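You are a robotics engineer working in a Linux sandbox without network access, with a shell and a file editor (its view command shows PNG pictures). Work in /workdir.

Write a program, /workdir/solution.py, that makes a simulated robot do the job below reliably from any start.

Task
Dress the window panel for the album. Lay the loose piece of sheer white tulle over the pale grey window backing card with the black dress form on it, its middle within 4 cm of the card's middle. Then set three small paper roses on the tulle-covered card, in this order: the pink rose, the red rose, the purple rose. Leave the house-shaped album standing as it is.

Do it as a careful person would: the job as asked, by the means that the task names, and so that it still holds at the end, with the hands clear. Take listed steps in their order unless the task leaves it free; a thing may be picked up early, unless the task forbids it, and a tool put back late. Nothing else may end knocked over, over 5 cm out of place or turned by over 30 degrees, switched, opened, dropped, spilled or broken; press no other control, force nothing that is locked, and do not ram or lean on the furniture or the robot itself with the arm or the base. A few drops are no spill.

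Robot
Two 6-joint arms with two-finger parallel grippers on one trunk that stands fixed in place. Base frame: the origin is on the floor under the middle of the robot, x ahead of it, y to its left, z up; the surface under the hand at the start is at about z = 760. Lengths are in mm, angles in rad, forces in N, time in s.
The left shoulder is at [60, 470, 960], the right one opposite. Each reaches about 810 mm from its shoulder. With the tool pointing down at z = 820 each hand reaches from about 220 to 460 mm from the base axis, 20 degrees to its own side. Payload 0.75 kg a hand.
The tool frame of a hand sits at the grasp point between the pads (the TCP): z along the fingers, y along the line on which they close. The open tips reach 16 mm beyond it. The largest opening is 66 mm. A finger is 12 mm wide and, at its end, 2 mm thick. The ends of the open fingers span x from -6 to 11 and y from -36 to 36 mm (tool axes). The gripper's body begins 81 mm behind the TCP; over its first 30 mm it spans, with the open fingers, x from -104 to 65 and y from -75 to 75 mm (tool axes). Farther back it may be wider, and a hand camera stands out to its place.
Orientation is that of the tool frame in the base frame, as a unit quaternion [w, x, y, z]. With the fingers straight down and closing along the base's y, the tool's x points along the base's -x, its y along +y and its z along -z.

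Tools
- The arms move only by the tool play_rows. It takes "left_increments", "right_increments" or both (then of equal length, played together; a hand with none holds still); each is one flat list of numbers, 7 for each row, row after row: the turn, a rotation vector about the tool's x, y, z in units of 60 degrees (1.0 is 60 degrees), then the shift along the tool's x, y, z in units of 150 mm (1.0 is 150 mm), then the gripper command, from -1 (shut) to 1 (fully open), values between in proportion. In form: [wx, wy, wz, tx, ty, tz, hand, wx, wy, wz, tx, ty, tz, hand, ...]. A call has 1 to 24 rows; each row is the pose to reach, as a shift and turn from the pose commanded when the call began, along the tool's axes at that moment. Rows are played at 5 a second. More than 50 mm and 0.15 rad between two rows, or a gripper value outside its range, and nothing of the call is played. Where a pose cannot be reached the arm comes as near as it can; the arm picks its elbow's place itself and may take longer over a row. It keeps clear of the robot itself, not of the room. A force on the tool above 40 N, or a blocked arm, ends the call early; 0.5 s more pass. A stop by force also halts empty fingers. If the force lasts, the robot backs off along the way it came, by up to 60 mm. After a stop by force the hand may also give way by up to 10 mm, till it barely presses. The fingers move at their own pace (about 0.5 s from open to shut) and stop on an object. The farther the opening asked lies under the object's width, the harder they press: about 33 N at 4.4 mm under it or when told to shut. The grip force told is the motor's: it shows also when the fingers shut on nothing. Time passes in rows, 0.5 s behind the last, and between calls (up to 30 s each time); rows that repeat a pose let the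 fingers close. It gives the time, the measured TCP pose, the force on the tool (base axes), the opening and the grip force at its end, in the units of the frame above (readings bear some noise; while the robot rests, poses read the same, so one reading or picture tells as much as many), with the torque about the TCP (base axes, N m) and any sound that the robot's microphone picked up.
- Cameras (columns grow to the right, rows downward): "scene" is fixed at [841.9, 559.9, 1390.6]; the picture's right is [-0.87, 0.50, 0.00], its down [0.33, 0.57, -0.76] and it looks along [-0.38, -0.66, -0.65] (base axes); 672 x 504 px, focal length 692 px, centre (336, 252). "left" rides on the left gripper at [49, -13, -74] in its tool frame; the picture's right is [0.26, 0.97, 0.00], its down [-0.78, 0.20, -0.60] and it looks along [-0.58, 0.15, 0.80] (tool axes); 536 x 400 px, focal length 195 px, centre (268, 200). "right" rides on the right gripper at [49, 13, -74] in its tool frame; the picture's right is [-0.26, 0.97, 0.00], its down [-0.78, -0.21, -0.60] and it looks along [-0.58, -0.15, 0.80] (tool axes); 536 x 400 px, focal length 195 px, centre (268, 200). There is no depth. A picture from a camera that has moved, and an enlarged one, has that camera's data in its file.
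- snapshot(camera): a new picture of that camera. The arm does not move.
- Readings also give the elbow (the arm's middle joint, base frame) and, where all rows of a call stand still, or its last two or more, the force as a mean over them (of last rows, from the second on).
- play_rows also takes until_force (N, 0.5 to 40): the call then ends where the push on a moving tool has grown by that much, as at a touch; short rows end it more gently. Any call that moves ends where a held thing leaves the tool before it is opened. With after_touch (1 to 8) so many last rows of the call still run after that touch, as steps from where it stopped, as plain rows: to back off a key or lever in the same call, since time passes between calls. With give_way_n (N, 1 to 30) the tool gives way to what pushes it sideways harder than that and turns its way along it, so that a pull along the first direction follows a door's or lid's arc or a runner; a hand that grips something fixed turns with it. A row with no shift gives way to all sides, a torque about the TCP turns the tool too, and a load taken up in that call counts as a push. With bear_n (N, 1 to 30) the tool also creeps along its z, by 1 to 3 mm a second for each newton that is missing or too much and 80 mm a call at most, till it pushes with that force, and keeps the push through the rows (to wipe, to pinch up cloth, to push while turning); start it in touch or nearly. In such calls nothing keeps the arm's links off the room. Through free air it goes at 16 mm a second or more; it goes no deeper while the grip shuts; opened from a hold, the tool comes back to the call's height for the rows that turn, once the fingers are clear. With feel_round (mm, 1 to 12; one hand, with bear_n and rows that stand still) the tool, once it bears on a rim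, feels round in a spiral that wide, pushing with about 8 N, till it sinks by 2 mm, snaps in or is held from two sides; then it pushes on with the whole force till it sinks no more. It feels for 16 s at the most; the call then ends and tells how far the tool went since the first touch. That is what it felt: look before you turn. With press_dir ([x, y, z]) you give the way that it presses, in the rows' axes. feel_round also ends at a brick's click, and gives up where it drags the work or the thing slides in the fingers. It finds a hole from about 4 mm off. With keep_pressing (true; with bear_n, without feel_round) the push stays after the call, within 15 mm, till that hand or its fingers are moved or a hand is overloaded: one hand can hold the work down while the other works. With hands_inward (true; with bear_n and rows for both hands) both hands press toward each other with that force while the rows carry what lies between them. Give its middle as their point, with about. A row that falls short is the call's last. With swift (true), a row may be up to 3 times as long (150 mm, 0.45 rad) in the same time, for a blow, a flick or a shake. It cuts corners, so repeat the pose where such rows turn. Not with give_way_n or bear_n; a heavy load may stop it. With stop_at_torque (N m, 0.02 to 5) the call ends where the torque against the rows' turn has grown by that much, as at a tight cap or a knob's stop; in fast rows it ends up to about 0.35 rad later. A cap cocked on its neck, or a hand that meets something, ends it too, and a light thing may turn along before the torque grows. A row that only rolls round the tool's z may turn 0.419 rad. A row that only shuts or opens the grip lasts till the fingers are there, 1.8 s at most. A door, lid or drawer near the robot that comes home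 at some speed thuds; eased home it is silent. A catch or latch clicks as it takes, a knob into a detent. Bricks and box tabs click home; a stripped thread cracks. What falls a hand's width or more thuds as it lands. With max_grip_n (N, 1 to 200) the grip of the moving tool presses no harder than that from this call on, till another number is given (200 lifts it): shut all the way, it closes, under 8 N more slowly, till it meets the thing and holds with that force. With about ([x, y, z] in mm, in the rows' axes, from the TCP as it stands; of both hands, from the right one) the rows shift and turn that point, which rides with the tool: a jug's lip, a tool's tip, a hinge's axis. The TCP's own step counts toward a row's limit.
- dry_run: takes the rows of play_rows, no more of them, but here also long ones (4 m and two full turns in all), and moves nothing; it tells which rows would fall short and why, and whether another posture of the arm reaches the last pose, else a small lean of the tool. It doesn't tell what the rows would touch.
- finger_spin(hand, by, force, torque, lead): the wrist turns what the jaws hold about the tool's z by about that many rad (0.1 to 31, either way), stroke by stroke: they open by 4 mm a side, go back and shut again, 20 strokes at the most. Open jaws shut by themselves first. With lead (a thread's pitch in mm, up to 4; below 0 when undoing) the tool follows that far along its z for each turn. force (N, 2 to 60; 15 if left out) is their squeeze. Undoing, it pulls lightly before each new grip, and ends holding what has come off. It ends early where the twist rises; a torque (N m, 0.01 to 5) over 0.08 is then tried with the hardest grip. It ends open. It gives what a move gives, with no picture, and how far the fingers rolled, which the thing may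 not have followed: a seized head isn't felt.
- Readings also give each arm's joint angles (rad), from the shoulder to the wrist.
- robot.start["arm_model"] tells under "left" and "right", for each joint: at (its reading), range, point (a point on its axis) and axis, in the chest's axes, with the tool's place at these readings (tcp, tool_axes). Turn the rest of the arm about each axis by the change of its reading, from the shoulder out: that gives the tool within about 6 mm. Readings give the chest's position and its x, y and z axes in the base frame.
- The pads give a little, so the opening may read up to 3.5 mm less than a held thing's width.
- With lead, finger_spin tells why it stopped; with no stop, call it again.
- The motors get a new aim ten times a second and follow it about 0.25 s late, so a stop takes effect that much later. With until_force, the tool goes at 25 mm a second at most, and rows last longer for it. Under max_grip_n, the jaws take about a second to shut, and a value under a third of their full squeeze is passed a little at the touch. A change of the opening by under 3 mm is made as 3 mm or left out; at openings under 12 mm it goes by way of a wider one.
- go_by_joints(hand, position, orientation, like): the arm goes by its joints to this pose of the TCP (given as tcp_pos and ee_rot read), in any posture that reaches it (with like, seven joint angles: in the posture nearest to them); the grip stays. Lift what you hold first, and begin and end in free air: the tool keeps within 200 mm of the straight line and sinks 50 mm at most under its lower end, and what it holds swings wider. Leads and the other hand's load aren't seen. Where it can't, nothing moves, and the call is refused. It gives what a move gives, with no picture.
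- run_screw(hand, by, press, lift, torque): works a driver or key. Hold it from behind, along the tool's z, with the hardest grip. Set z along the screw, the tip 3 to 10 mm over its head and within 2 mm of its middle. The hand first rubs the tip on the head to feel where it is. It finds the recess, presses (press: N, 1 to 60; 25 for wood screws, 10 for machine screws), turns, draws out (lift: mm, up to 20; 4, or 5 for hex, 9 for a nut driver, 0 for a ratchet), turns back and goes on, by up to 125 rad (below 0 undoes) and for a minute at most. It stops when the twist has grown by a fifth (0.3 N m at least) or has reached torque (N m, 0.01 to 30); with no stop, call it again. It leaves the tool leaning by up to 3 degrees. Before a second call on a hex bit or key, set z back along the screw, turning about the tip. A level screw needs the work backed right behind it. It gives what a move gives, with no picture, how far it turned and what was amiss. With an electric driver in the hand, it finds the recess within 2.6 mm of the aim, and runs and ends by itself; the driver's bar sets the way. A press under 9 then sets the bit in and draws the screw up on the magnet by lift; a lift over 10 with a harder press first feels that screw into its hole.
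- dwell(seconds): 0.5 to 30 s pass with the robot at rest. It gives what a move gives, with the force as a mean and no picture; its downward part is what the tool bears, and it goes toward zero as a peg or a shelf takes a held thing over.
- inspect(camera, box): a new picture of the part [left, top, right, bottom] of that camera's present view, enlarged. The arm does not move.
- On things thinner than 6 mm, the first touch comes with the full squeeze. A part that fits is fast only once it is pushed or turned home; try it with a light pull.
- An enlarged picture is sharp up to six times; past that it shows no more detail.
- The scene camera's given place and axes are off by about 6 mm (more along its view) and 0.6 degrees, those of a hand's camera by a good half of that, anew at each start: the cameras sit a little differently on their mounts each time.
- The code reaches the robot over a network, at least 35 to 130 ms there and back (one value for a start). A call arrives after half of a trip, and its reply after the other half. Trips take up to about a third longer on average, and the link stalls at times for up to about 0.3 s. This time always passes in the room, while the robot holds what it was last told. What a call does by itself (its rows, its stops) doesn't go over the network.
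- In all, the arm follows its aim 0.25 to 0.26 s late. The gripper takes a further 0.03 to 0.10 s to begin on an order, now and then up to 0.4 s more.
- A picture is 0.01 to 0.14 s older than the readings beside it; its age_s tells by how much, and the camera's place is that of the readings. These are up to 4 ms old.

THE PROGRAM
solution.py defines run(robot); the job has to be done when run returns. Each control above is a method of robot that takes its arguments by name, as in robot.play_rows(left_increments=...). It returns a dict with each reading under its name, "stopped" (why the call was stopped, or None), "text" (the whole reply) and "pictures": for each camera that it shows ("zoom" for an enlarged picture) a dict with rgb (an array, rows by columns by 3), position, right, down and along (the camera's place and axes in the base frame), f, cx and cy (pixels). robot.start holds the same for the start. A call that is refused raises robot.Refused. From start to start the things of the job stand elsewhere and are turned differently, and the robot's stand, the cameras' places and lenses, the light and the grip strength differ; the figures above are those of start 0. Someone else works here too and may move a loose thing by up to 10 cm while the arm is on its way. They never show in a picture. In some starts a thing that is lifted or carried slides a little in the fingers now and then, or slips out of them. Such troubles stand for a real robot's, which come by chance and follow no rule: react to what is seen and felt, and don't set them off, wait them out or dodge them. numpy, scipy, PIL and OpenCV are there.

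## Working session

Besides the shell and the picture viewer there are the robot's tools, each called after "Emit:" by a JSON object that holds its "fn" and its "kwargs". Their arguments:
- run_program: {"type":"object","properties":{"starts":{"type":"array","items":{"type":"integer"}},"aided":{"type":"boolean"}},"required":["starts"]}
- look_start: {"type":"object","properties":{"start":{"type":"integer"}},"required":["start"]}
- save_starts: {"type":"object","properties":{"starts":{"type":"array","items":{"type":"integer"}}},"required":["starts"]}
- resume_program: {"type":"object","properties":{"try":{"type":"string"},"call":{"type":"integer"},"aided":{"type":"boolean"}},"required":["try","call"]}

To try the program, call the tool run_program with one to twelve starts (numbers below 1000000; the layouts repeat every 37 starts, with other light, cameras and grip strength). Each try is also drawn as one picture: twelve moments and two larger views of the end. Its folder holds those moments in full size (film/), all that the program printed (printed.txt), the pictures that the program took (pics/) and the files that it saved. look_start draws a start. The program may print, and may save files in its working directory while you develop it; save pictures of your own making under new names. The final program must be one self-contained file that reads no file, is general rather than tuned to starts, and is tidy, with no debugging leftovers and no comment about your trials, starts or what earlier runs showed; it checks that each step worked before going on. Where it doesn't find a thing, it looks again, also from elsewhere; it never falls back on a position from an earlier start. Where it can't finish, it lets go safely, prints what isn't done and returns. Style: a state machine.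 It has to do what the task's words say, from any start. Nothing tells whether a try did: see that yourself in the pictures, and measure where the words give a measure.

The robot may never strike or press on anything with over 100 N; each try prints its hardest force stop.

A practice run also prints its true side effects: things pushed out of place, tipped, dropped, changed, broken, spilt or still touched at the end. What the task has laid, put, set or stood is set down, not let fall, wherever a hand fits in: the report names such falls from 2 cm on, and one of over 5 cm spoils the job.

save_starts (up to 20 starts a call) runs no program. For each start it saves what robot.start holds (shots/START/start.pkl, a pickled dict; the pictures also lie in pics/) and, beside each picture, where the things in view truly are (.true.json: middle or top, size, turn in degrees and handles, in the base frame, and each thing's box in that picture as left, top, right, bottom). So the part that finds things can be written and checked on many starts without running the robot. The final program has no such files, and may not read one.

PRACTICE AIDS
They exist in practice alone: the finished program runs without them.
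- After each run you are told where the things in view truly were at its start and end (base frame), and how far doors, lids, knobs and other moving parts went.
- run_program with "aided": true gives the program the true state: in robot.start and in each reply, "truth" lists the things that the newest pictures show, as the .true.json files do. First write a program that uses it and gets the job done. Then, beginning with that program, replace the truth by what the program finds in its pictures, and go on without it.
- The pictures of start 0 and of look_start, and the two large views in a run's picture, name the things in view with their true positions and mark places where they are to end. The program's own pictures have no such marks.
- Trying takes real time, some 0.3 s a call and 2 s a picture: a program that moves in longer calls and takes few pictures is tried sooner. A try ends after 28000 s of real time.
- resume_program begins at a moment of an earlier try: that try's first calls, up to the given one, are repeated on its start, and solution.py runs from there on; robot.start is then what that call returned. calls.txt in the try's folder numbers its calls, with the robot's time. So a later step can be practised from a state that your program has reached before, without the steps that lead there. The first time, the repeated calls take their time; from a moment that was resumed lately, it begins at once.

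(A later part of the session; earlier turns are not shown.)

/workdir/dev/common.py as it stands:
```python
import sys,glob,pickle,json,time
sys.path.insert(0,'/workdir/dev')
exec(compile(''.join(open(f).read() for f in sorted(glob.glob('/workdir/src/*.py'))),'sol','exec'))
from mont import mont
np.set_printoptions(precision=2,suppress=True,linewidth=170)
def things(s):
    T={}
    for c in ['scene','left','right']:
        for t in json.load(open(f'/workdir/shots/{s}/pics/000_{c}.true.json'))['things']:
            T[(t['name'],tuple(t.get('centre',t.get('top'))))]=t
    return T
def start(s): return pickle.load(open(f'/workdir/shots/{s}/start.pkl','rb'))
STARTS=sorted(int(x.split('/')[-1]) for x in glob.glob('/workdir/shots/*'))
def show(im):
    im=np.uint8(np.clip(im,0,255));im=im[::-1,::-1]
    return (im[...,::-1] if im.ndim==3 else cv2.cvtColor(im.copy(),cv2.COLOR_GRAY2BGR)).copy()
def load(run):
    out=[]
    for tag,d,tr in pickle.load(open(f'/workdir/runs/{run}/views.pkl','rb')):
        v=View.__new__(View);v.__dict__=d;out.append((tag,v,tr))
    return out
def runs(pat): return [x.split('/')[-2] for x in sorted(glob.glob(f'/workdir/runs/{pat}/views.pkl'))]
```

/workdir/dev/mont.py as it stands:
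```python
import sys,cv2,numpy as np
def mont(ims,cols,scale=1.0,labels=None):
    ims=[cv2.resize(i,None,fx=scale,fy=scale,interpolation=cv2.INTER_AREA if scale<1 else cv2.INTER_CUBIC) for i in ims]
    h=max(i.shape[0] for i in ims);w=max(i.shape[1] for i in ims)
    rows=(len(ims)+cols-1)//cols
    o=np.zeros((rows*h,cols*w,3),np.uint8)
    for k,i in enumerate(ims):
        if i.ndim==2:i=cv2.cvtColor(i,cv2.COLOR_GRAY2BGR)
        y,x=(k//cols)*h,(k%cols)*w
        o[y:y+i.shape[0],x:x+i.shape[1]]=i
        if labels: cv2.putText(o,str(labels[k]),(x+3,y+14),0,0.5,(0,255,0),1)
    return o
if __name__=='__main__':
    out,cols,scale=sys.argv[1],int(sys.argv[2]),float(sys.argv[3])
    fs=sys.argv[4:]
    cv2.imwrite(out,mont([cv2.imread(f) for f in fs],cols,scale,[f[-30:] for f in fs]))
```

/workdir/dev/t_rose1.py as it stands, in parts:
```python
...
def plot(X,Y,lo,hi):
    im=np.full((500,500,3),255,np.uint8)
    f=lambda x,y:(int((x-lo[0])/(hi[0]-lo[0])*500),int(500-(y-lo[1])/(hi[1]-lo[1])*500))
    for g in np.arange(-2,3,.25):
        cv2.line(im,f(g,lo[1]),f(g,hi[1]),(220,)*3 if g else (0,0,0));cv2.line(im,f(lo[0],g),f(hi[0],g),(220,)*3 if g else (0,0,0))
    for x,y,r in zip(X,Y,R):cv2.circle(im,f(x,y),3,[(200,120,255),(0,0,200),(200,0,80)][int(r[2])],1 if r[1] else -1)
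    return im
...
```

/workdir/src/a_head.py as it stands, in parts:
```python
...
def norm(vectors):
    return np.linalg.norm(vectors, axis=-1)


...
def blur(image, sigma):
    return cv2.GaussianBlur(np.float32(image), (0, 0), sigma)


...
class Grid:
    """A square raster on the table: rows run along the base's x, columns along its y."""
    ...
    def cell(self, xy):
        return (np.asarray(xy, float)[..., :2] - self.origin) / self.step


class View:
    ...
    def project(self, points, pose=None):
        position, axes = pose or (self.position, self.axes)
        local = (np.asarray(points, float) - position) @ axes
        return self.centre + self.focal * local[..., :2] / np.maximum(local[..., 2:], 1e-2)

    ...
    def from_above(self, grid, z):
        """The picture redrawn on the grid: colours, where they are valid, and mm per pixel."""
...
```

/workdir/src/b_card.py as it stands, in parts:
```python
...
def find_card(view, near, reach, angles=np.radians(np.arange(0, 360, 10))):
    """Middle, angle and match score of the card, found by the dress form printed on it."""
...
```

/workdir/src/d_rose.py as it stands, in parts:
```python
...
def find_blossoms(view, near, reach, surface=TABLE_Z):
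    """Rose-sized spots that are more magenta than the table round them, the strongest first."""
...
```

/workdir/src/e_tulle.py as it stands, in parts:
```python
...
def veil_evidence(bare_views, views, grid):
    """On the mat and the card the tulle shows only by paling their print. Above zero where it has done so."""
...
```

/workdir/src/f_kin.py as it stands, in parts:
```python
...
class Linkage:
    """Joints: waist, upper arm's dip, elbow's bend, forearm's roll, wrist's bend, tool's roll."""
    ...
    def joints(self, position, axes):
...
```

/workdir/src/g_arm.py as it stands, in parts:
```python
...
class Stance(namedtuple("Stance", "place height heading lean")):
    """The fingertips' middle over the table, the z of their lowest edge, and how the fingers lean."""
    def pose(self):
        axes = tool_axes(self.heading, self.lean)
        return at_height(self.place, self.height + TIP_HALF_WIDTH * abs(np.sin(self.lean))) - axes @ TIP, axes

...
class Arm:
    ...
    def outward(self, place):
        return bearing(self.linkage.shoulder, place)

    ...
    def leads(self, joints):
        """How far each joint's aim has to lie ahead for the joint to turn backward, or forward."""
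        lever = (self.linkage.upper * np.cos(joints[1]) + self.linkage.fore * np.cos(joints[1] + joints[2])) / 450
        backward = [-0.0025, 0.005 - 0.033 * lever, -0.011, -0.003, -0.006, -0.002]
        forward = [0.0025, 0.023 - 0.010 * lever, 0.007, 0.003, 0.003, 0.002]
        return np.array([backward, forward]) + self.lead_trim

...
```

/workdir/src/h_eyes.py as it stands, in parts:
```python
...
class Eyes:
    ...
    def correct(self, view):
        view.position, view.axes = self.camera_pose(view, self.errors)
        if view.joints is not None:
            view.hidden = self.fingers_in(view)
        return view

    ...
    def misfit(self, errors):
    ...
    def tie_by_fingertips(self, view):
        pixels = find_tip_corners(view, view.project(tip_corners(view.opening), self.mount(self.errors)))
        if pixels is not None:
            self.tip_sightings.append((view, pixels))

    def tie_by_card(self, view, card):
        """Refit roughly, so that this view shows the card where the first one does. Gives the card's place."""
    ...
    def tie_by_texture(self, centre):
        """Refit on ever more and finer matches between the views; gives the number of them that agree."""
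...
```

```bash
cd /workdir && cat > /tmp/a.py <<'EOF'
import sys;sys.path.insert(0,'/workdir/dev')
from common import *
seen={}
for s in STARTS:
    for k,t in things(s).items():
        seen.setdefault(k[0],[]).append(s)
        if k[0]=='paper rose' and t['centre'][2]>765:print(s,t)
print({k:len(set(v)) for k,v in seen.items()})
ims=[];names={}
for r in runs('01*'):
  for tag,v,tr in load(r):
    for t in tr or []:
        names.setdefault(t['name'],(r,t.get('centre',t.get('top')),t.get('size')))
        if t['name']=='paper rose' and t['centre'][1]>600 and v.joints is not None and len(ims)<2:
            print(r,tag,t);im=v.rgb[...,::-1].copy();cv2.circle(im,tuple(np.int32(v.project(np.array(t['centre'])+[20,10,0])).tolist()),18,(0,255,0));ims.append(im)
for k,v in names.items():print(k,v)
cv2.imwrite('dev/m1.png',mont(ims,2,1.3))
EOF
python /tmp/a.py
```

```text
{'tulle piece': 40, 'window backing': 40, 'paper rose': 40, 'mini album': 40, 'large tulle bow': 37, 'large tulle bow knot': 32, 'small tulle bow': 40, 'small tulle bow knot': 33, 'album cover': 38, 'striped album page': 40, 'flowered album page': 40, 'craft mat': 37, 'dotted album page': 39, 'card tag': 13, 'glue bottle': 1, 'album twine': 8, 'striped photo flap': 6, 'pink photo flap': 1}
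011_start4 rose1_70 {'name': 'paper rose', 'centre': [629.0, 733.0, 768.0], 'size': [21.0, 20.0, 8.0], 'yaw': 110.0, 'tilt': 0, 'foot_top_z': [764.0, 772.0]}
011_start4 rose1_22 {'name': 'paper rose', 'centre': [629.0, 733.0, 768.0], 'size': [21.0, 20.0, 8.0], 'yaw': 110.0, 'tilt': 0, 'foot_top_z': [764.0, 772.0]}
tulle piece ('010_start12', [304.0, 67.0, 763.0], None)
window backing ('010_start12', [467.0, 72.0, 763.0], [116.0, 92.0])
paper rose ('010_start12', [357.0, 374.0, 764.0], [21.0, 20.0, 8.0])
mini album ('010_start12', [624.0, -32.0, 866.0], [227.0, 93.0, 209.0])
large tulle bow knot ('010_start12', [590.0, -76.0, 954.0], None)
large tulle bow ('010_start12', [589.0, -86.0, 956.0], None)
craft mat ('010_start12', [527.0, -18.0, 761.0], [440.0, 300.0])
dotted album page ('010_start12', [622.0, -30.0, 850.0], None)
flowered album page ('010_start12', [626.0, -47.0, 850.0], None)
striped album page ('010_start12', [624.0, -53.0, 847.0], None)
small tulle bow ('010_start12', [676.0, -62.0, 969.0], None)
small tulle bow knot ('010_start12', [675.0, -57.0, 954.0], None)
album cover ('010_start12', [636.0, -83.0, 860.0], None)
card tag ('010_start12', [762.0, 205.0, 761.0], [66.0, 95.0, 1.0])
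album twine ('010_start12', [725.0, -5.0, 861.0], None)
desk caddy ('010_start12', [882.0, 175.0, 865.0], [170.0, 125.0, 210.0])
glue bottle ('010_start12', [867.0, 127.0, 855.0], [66.0, 42.0, 175.0])
bead dish ('010_start3', [925.0, 340.0, 773.0], [92.0, 90.0, 27.0])
lid ('010_start3', [910.0, 440.0, 824.0], [46.0, 46.0, 15.0])
rubber stamp ('010_start3', [895.0, 545.0, 794.0], [50.0, 30.0, 68.0])
bead jar ('010_start3', [910.0, 440.0, 794.0], [54.0, 54.0, 68.0])
window frame ('011_start4', [554.0, 605.0, 761.0], [110.0, 86.0, 2.0])
lever punch ('011_start4', [805.0, 650.0, 789.0], [250.0, 80.0, 57.0])
striped photo flap ('011_start6', [564.0, -207.0, 826.0], None)
desk lamp head ('013_start14', [873.0, -439.0, 1141.0], None)
glue gun switch ('013_start18', [555.0, 931.0, 857.0], None)
powdered tag ('013_start18', [538.0, 765.0, 761.0], [66.0, 95.0, 1.0])
glue gun ('013_start18', [555.0, 933.0, 820.0], [169.0, 70.0, 122.0])
```

View /workdir/dev/m1.png

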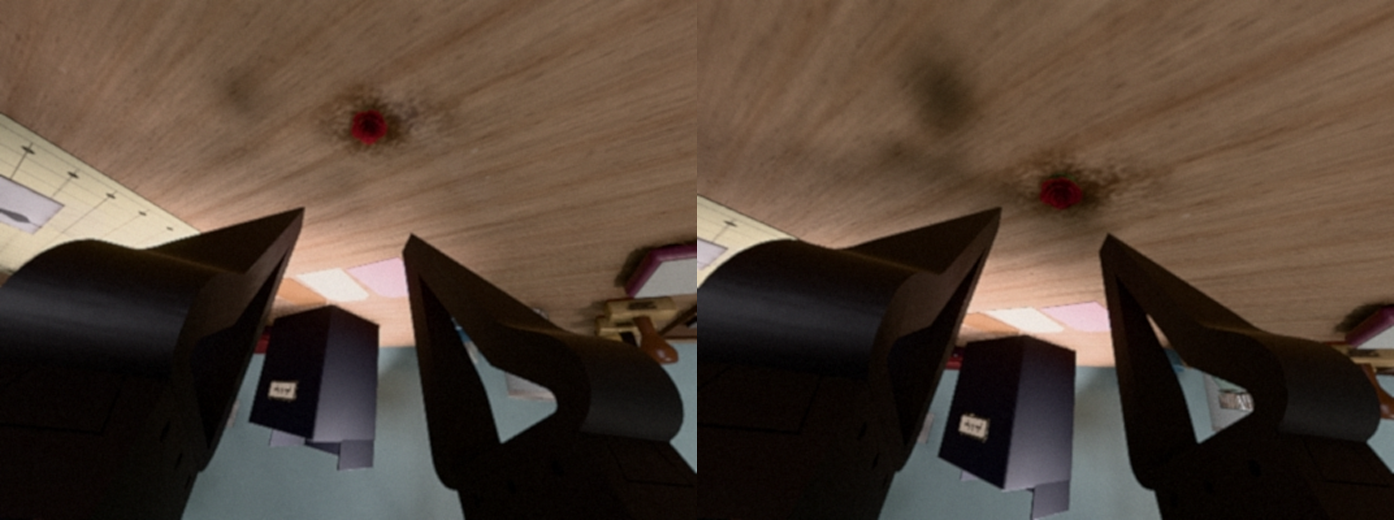

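```bash
cd /workdir && cat > /tmp/a.py <<'EOF'
import sys;sys.path.insert(0,'/workdir/dev')
from common import *
D=[]
for s in STARTS:
    T=things(s);c=[np.array(k[1][:2]) for k in T if k[0]=='window backing'][0]
    D+=[round(norm(np.array(k[1][:2])-c)) for k in T if k[0]=='paper rose']
print(sorted(D)[:5],sorted(D)[-8:])
ims=[]
for tag,v,tr in load('013_start18'):
    if tag=='find_rose' and any(t['name']=='paper rose' and t['centre'][1]>600 for t in tr):
        im=v.rgb[...,::-1].copy();p=np.int32(v.project(np.array([650,745,768.])));cv2.circle(im,tuple(p.tolist()),18,(0,255,0));ims.append(im)
        ims.append(cv2.resize(show(v.from_above(Grid([650,745],100,.5),765)[0]),(536,400)));print(find_blossoms(v,np.array([650,745.]),200))
cv2.imwrite('dev/m1.png',mont(ims,2,1.2))
EOF
python /tmp/a.py
```

```text
[156, 162, 166, 169, 179] [359, 362, 367, 377, 380, 392, 392, 392]
[]
```

View /workdir/dev/m1.png

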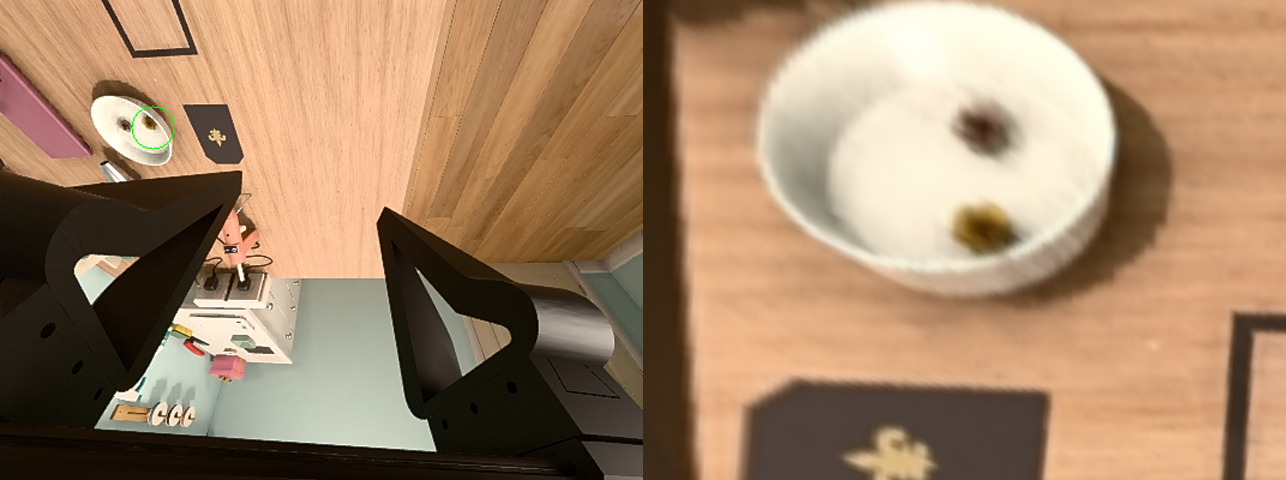

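```bash
cd /workdir && cat > dev/t_gauge.py <<'EOF'
from common import *
note=lambda *a:None
class Rb:pass
def recal(r,cls=Eyes):
    s=int(r.split('start')[1]);rb=Rb();rb.start=start(s if s in STARTS else s%37)
    L=load(r);card=[t for _,_,tr in L for t in tr or [] if t['name']=='window backing' and 'centre' in t][0]
    c=np.array(card['centre'][:2]);a=Arm(rb,'right' if c[1]<-200 else 'left');E=cls(rb,a)
    pan=[v for t,v,_ in L if t in('pan','look_around')];cal=[v for t,v,_ in L if t in('zoomcal','cal','calibrate','calibrate_z')]
    if r>'013':cal=cal[:-2]
    for v in pan+cal:
        E.correct(v)
        if v.joints is not None:E.tie_by_fingertips(v)
    k=find_card(pan[2],c,100)
    for v in pan[2:4]+cal:k=E.tie_by_card(v,k)
    n=E.tie_by_texture(k.middle);k=find_card(E.correct(cal[-2]),c,100)
    q=a.linkage.joints(*Stance(c,765,a.outward(c),.45).pose());d=a.linkage.pose(q+a.joint_error)[0]-a.linkage.pose(q)[0]
    print(r,n,len(E.misfit(E.errors))//2,E.scene_is_tied,np.degrees(E.errors[:6]).round(1),E.errors[9:12].round(1),'off',(k.middle-c).round(0),'tcp corr',d.round(1),'true tcp err',(d[:2]-k.middle+c).round(0),flush=True)
    return E,L
if __name__=='__main__':
    from multiprocessing import Pool
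    def f(r):recal(r)
    cv2.setNumThreads(1)
    Pool(6).map(f,runs('01[013]*'))
EOF
nproc; time python dev/t_gauge.py
```

```text
2
010_start3 336 350 True [-0.1  0.1 -0.   0.5  1.5 -2.2] [-4.3 -1.4 -0.2] off [-5.  6.] tcp corr [-3.   4.  -3.6] true tcp err [ 2. -2.]
011_start1 316 350 True [ 0.6  0.3 -0.3 -3.   1.  -3.5] [ 2.1  5.4 -5.5] off [-5. -4.] tcp corr [-1.5  1.9 -2.4] true tcp err [4. 6.]
011_start4 309 342 True [ 0.1 -0.3  0.9 -0.5  1.2  0.4] [ 5.7 -4.8 -2. ] off [-10.   2.] tcp corr [-5.6  6.5 -3.9] true tcp err [4. 4.]
011_start7 313 350 True [ 0.  -0.3  0.7 -0.5 -1.5  1.5] [0.9 0.9 7.3] off [1. 0.] tcp corr [0.1 0.1 1.5] true tcp err [-1.  0.]
011_start6 314 348 True [ 0.5 -0.2  0.1 -1.1 -0.6 -0.3] [ 2.2 -1.1 -0.1] off [5. 2.] tcp corr [ 3.4 -0.1  2.4] true tcp err [-2. -2.]
010_start12 321 346 True [-0.8 -0.   0.2  2.7  2.   3.2] [ 0.7  2.3 -0.2] off [-5.  7.] tcp corr [-7.6  2.7 -3.5] true tcp err [-3. -4.]
013_start18 249 256 False [-0.   0.5 -0.6  1.1 -5.3  2.8] [ 6.4  2.9 -8.7] off [22.  5.] tcp corr [ 13.3 -12.6   7.1] true tcp err [ -9. -18.]
011_start9 317 350 True [-0.8  0.1  0.   1.9 -0.5 -0.8] [ 2.9 -0.9 -2.2] off [2. 1.] tcp corr [-2.5 -3.9 -0.2] true tcp err [-5. -5.]
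013_start14 455 470 True [-0.9  0.3 -0.3  1.6  3.8  0.2] [ 0.2  1.8 -1.6] off [-10.  -2.] tcp corr [-7.5 -9.3 -5.9] true tcp err [ 2. -7.]
013_start5 456 468 True [-0.3  0.1  0.2  0.5  0.6 -0.6] [ 3.3  1.8 -5.6] off [-4.  1.] tcp corr [-3.6  0.8 -2.5] true tcp err [ 0. -0.]
real	1m26.851s
user	2m48.658s
sys	0m1.048s
```

```bash
cd /workdir && cat > dev/t_veil.py <<'EOF'
from common import *
ims=[];lab=[]
for r in runs(sys.argv[1]):
    L=load(r);cal=[(t,v) for t,v,_ in L if t.startswith('calibrate')]
    bare=[v for t,v in cal[-2:]] if cal[-1][0].endswith('_z') else [cal[-1][1]]
    tc=[t for _,_,tr in L for t in tr or [] if t['name']=='window backing' and 'centre' in t][0]['centre'][:2]
    card=find_card(bare[0],np.array(tc),60);off=card.middle-tc
    for i,(tag,v,tr) in enumerate(L):
        T=[t for t in tr or [] if t['name']=='tulle piece']
        if tag=='locate_tulle' and T and norm(np.array(T[0]['centre'][:2])-tc)<60:break
    now=[x[1] for x in L[i:i+len(bare)]];g=Grid(card.middle,110,1.0)
    C=np.int32(g.cell(np.array(T[0]['own_corners'])[:,:2]+off))[:,::-1]
    def add(im,l):
        im=np.ascontiguousarray(np.uint8(np.clip(im if im.ndim==3 else np.dstack([im]*3),0,255)))
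        for c in C:cv2.circle(im,tuple(c.tolist()),2,(255,0,0),-1)
        ims.append(show(im));lab.append(r[9:]+l)
    for b,n in zip(bare,now):
        cb,vb,_=b.from_above(g,762);cn,vn,_=n.from_above(g,762)
        add(cn,'');d=np.log(blur(cn,1.5)+10)-np.log(blur(cb,1.5)+10);d-=np.median(d[vb&vn],axis=0)
        add(128+d*1200,'d');add(128+(d[...,2]-d[...,0])*3000,'b-r');add(128+veil_evidence([b],[n],g)*.3*TULLE_SIZE.prod()*127,'veil')
cv2.imwrite('dev/m1.png',mont(ims,4,1.4,lab))
EOF
python dev/t_veil.py '013*'
```

```text
(no output)
```

View /workdir/dev/m1.png

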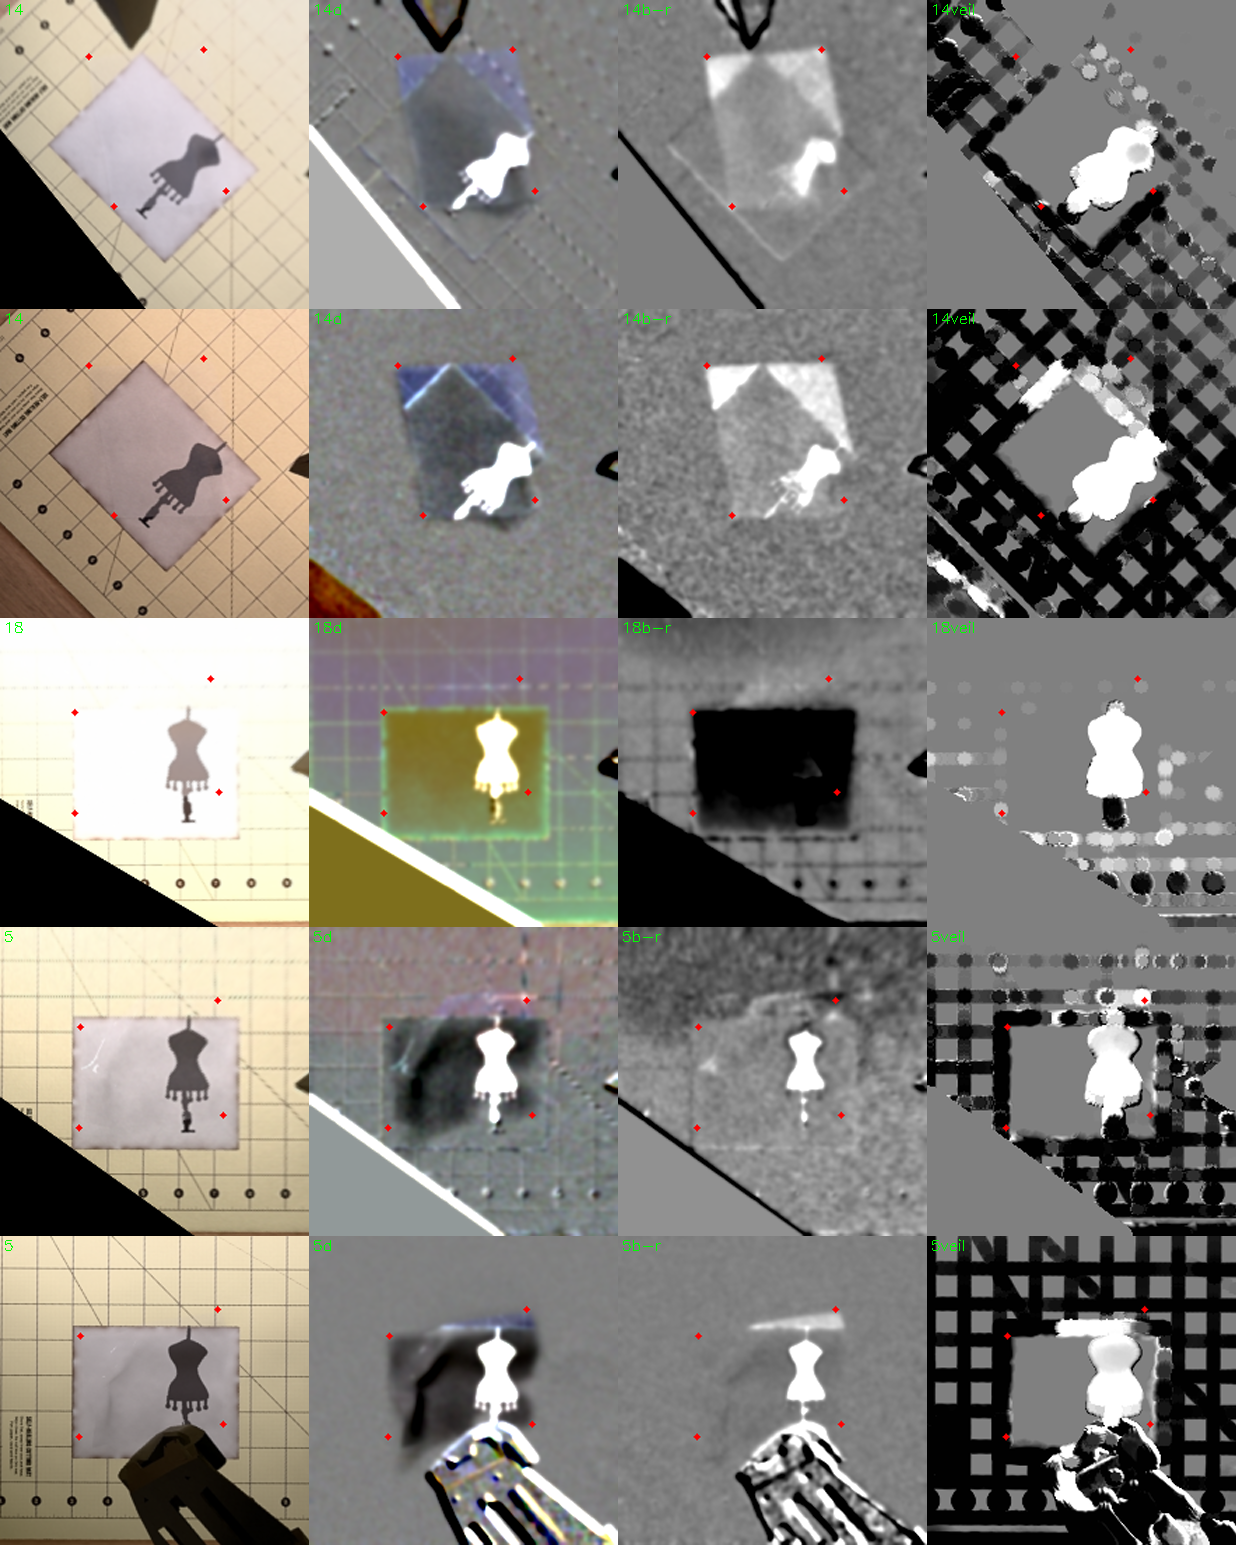

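```bash
cd /workdir && cat > /tmp/a.py <<'EOF'
import sys;sys.path.insert(0,'/workdir/dev')
from common import *
ims=[];lab=[]
for r,c in (('013_start18',[493,28]),('013_start5',[463,-27])):
  g=Grid(np.array(c)+[0,30],15,2.);g2=Grid(np.array(c)+[0,-85],15,2.);g3=Grid(np.array(c)+[-125,-90],15,2.)
  for tag,v,tr in load(r)[:34]:
    if v.joints is None:continue
    col,val,_=v.from_above(g,763)
    if val.all():
        print(r,tag,v.position.round(),'mean',v.rgb.mean().round(),'lin',((v.rgb/255.)**2.2).mean().round(3),'card',np.median(col,axis=(0,1)).round(),'mat',np.median(v.from_above(g2,761)[0],axis=(0,1)).round(),'wood',np.median(v.from_above(g3,761)[0],axis=(0,1)).round())
        if r=='013_start18' and len(ims)<12 and tag!='look_around':ims.append(v.rgb[...,::-1]);lab.append(tag)
cv2.imwrite('dev/m1.png',mont(ims,4,.6,lab))
EOF
python /tmp/a.py | cut -c5-170
```

```text
start18 look_around [ 280.   82. 1109.] mean 124.0 lin 0.339 card [255. 249. 244.] mat [254. 251. 215.] wood [0. 0. 0.]
start18 look_around [ 267.  120. 1107.] mean 122.0 lin 0.325 card [255. 255. 254.] mat [255. 254. 221.] wood [0. 0. 0.]
start18 look_around [ 281.  162. 1106.] mean 116.0 lin 0.3 card [255. 255. 252.] mat [254. 253. 219.] wood [174. 136. 105.]
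start18 look_around [ 314.  195. 1107.] mean 92.0 lin 0.232 card [250. 235. 231.] mat [249. 230. 199.] wood [155. 121.  93.]
start18 look_around [ 357.  207. 1107.] mean 86.0 lin 0.223 card [255. 245. 240.] mat [254. 238. 206.] wood [160. 124.  96.]
start18 look_around [ 398.  198. 1107.] mean 96.0 lin 0.255 card [255. 255. 255.] mat [255. 255. 232.] wood [180. 140. 109.]
start18 look_around [ 354.  114. 1110.] mean 115.0 lin 0.319 card [255. 252. 248.] mat [254. 246. 212.] wood [169. 132. 103.]
start18 calibrate [ 362.  136. 1118.] mean 119.0 lin 0.323 card [255. 253. 249.] mat [254. 248. 214.] wood [171. 132. 103.]
start18 calibrate [409. 104. 978.] mean 137.0 lin 0.398 card [251. 237. 233.] mat [251. 232. 200.] wood [162. 125.  98.]
start18 calibrate [390.  22. 939.] mean 144.0 lin 0.451 card [255. 255. 255.] mat [255. 254. 225.] wood [0. 0. 0.]
start18 calibrate [481. 128. 933.] mean 133.0 lin 0.408 card [255. 245. 241.] mat [253. 237. 203.] wood [138. 107.  80.]
start18 calibrate [393. 115. 897.] mean 141.0 lin 0.438 card [255. 249. 245.] mat [254. 244. 208.] wood [153. 120.  93.]
start18 calibrate [423.  86. 964.] mean 149.0 lin 0.47 card [255. 254. 250.] mat [254. 249. 214.] wood [172. 135. 105.]
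start18 locate_tulle [420.  87. 961.] mean 152.0 lin 0.488 card [255. 255. 255.] mat [254. 254. 221.] wood [179. 140. 110.]
start18 locate_tulle [424.  86. 961.] mean 149.0 lin 0.47 card [255. 253. 249.] mat [254. 248. 213.] wood [172. 134. 105.]
start18 locate_tulle [307.  47. 978.] mean 107.0 lin 0.269 card [255. 245. 241.] mat [254. 239. 206.] wood [162. 127.  97.]
start18 locate_tulle [421.  87. 962.] mean 157.0 lin 0.515 card [255. 255. 255.] mat [255. 255. 234.] wood [189. 148. 116.]
start18 locate_tulle [423.  88. 963.] mean 154.0 lin 0.5 card [255. 255. 255.] mat [255. 254. 226.] wood [182. 143. 112.]
start18 find_rose [ 407.  368. 1127.] mean 123.0 lin 0.321 card [255. 254. 250.] mat [255. 254. 223.] wood [0. 0. 0.]
start18 find_rose [ 336.  263. 1113.] mean 133.0 lin 0.382 card [255. 255. 255.] mat [104. 104.  97.] wood [0. 0. 0.]
start18 check_rose [422.  87. 965.] mean 148.0 lin 0.463 card [255. 248. 243.] mat [254. 247. 213.] wood [172. 134. 105.]
start5 look_around [ 270.   87. 1104.] mean 96.0 lin 0.207 card [205. 196. 196.] mat [0. 0. 0.] wood [0. 0. 0.]
start5 look_around [ 257.  124. 1104.] mean 90.0 lin 0.184 card [219. 209. 209.] mat [235. 218. 181.] wood [0. 0. 0.]
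start5 look_around [ 266.  165. 1105.] mean 82.0 lin 0.158 card [226. 216. 216.] mat [230. 214. 179.] wood [128.  99.  72.]
start5 look_around [ 296.  198. 1105.] mean 80.0 lin 0.182 card [237. 227. 226.] mat [245. 234. 195.] wood [137. 107.  79.]
start5 look_around [ 335.  210. 1104.] mean 73.0 lin 0.176 card [240. 229. 229.] mat [247. 238. 198.] wood [138. 107.  79.]
start5 look_around [ 375.  201. 1104.] mean 75.0 lin 0.178 card [243. 231. 231.] mat [249. 239. 200.] wood [135. 105.  78.]
start5 look_around [ 359.   87. 1110.] mean 93.0 lin 0.218 card [221. 211. 211.] mat [237. 219. 182.] wood [130. 100.  74.]
start5 calibrate [ 334.  109. 1104.] mean 93.0 lin 0.221 card [229. 218. 218.] mat [244. 227. 190.] wood [135. 105.  78.]
start5 calibrate [382.  59. 976.] mean 100.0 lin 0.25 card [208. 198. 198.] mat [224. 207. 172.] wood [121.  94.  70.]
start5 calibrate [344. -14. 939.] mean 97.0 lin 0.224 card [218. 208. 209.] mat [224. 208. 171.] wood [0. 0. 0.]
start5 calibrate [454.  88. 928.] mean 98.0 lin 0.264 card [213. 203. 203.] mat [223. 206. 171.] wood [92. 68. 43.]
start5 calibrate [381.  58. 905.] mean 100.0 lin 0.243 card [201. 191. 192.] mat [205. 190. 158.] wood [110.  84.  60.]
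start5 calibrate [389.  54. 956.] mean 110.0 lin 0.3 card [224. 213. 214.] mat [241. 224. 187.] wood [130. 100.  74.]
start5 locate_tulle [264.  16. 969.] mean 71.0 lin 0.143 card [217. 207. 207.] mat [225. 208. 174.] wood [123.  95.  70.]
start5 locate_tulle [387.  53. 959.] mean 116.0 lin 0.33 card [240. 228. 228.] mat [248. 239. 198.] wood [140. 108.  80.]
start5 locate_tulle [264.  12. 972.] mean 72.0 lin 0.146 card [219. 209. 209.] mat [225. 209. 174.] wood [125.  97.  72.]
start5 locate_tulle [388.  53. 954.] mean 103.0 lin 0.26 card [208. 198. 198.] mat [224. 207. 172.] wood [120.  93.  69.]
start5 locate_tulle [262.  12. 969.] mean 68.0 lin 0.131 card [209. 200. 200.] mat [213. 197. 164.] wood [120.  93.  69.]
start5 locate_tulle [387.  54. 953.] mean 105.0 lin 0.269 card [212. 202. 202.] mat [227. 211. 175.] wood [123.  95.  70.]
```

View /workdir/dev/m1.png

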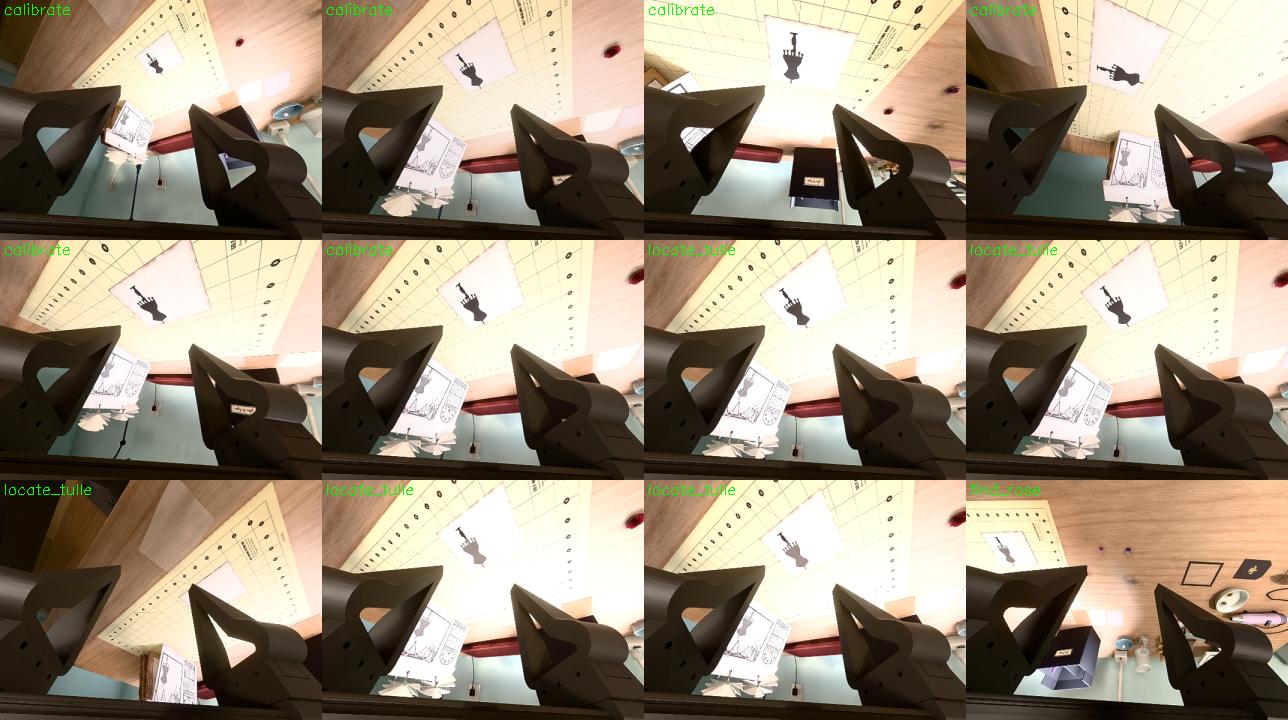

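```bash
cd /workdir && cat > dev/t_lead.py <<'EOF'
from common import *
import matplotlib;matplotlib.use('Agg');import matplotlib.pyplot as P
R=runs(sys.argv[1]);f,ax=P.subplots(len(R),5,figsize=(16,2.6*len(R)),squeeze=False)
K=Linkage(start(0),'left')
for i,r in enumerate(R):
    D=pickle.load(open(f'runs/{r}/leads.pkl','rb'))
    for side,b,q,aim,sh,pl in D:
        lever=(K.upper*np.cos(q[1])+K.fore*np.cos(q[1]+q[2]))/450
        for j in range(5):
            if abs(q[j]-b[j])>.006 and sh[j] in(0,1):ax[i,j].plot(lever if j!=2 else np.cos(q[1]+q[2]),(aim-q)[j]*1000,'.' if side=='left' else 'x',color='r' if sh[j] else 'b')
    x=np.array([.4,1.2]);ax[i,1].plot(x,5-33*x,'b',x,23-10*x,'r');ax[i,0].set_title(r)
P.tight_layout();P.savefig('dev/m1.png',dpi=80)
EOF
python dev/t_lead.py '013*'; grep " mv " runs/013_start14/log.txt | awk '{print}' | cut -c1-110 | sed -n '20,50p'
```

```text
   mv [281.2, -236.5, 765.0] [185.0, 27.0] err [2.2, -0.3, -0.3] 32.9
   mv [281.2, -236.5, 762.5] [185.0, 27.0] err [1.9, -0.6, -0.7] 32.9
   mv [281.2, -236.5, 760.0] [185.0, 27.0] err [2.2, -0.1, 0.4] 32.9
   mv [281.2, -236.5, 757.5] [185.0, 27.0] err [2.4, 0.4, 2.8] 32.9
   mv [281.2, -236.5, 755.0] [185.0, 27.0] err [2.7, 0.7, 5.3] 32.9
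   mv [281.9, -239.3, 788.0] [185.0, 27.0] err [2.4, -0.6, -0.1] 1.6
   mv [397.5, -351.6, 788.0] [179.5, 27.0] err [0.8, 0.9, 1.4] 1.6
   mv [397.5, -351.6, 777.0] [179.5, 27.0] err [0.3, -0.6, 0.7] 1.6
   mv [397.2, -350.9, 774.5] [179.5, 27.0] err [0.0, -1.0, 0.2] 1.6
   mv [397.2, -350.9, 772.0] [179.5, 27.0] err [-0.1, -1.2, 0.5] 1.6
   mv [397.2, -350.9, 769.5] [179.5, 27.0] err [-0.8, -0.9, -0.8] 1.6
   mv [397.2, -350.9, 767.8] [179.5, 27.0] err [-0.4, -1.0, -0.1] 1.6
   mv [397.2, -350.9, 766.3] [179.5, 27.0] err [-0.8, -1.1, -0.1] 1.6
   mv [397.5, -351.6, 820.0] [179.5, 27.0] err [0.2, 0.2, 0.8] 40.7
   mv [413.1, -321.3, 880.0] [-35.6, 0.0] err [-1.0, 0.1, -1.2] 40.7
   mv [476.7, -134.3, 1030.0] [38.9, 15.0] err [-0.3, -1.6, -3.1] 65.5
   mv [545.1, -81.4, 831.0] [15.0, 23.0] err [2.3, -1.6, -1.5] 37.5
   mv [543.8, -80.8, 783.0] [15.0, 23.0] err [1.4, 1.1, 0.6] 37.5
   mv [543.0, -80.7, 771.0] [15.0, 23.0] err [1.2, 0.7, 2.5] 37.5
   mv [541.8, -81.4, 768.5] [15.0, 23.0] err [0.2, 0.2, 1.3] 37.5
   mv [541.8, -81.4, 766.0] [15.0, 23.0] err [0.4, -0.2, -0.5] 37.5
   mv [541.8, -81.4, 763.5] [15.0, 23.0] err [-0.3, -1.3, -0.3] 37.5
   mv [541.8, -81.4, 761.3] [15.0, 23.0] err [-0.5, -1.3, -0.5] 37.5
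   mv [543.0, -80.7, 788.0] [15.0, 23.0] err [-0.7, 0.3, -2.6] 19.1
   mv [439.3, -338.7, 788.0] [-35.6, 23.0] err [-0.7, 0.6, -0.0] 19.1
   mv [439.3, -338.7, 779.0] [-35.6, 23.0] err [-0.5, -1.8, -0.0] 19.1
   mv [439.8, -336.9, 776.5] [-35.6, 23.0] err [1.3, -0.5, 1.3] 19.1
   mv [439.8, -336.9, 774.0] [-35.6, 23.0] err [2.1, 0.6, 0.9] 19.1
   mv [439.8, -336.9, 771.5] [-35.6, 23.0] err [0.9, 0.9, 0.6] 19.1
   mv [439.8, -336.9, 769.0] [-35.6, 23.0] err [2.0, 1.4, 1.8] 19.1
   mv [439.8, -336.9, 767.2] [-35.6, 23.0] err [1.1, 1.2, 1.5] 19.1Traceback (most recent call last):
  File "/workdir/dev/t_lead.py", line 2, in <module>
    import matplotlib;matplotlib.use('Agg');import matplotlib.pyplot as P
    ^^^^^^^^^^^^^^^^^
ModuleNotFoundError: No module named 'matplotlib'
```

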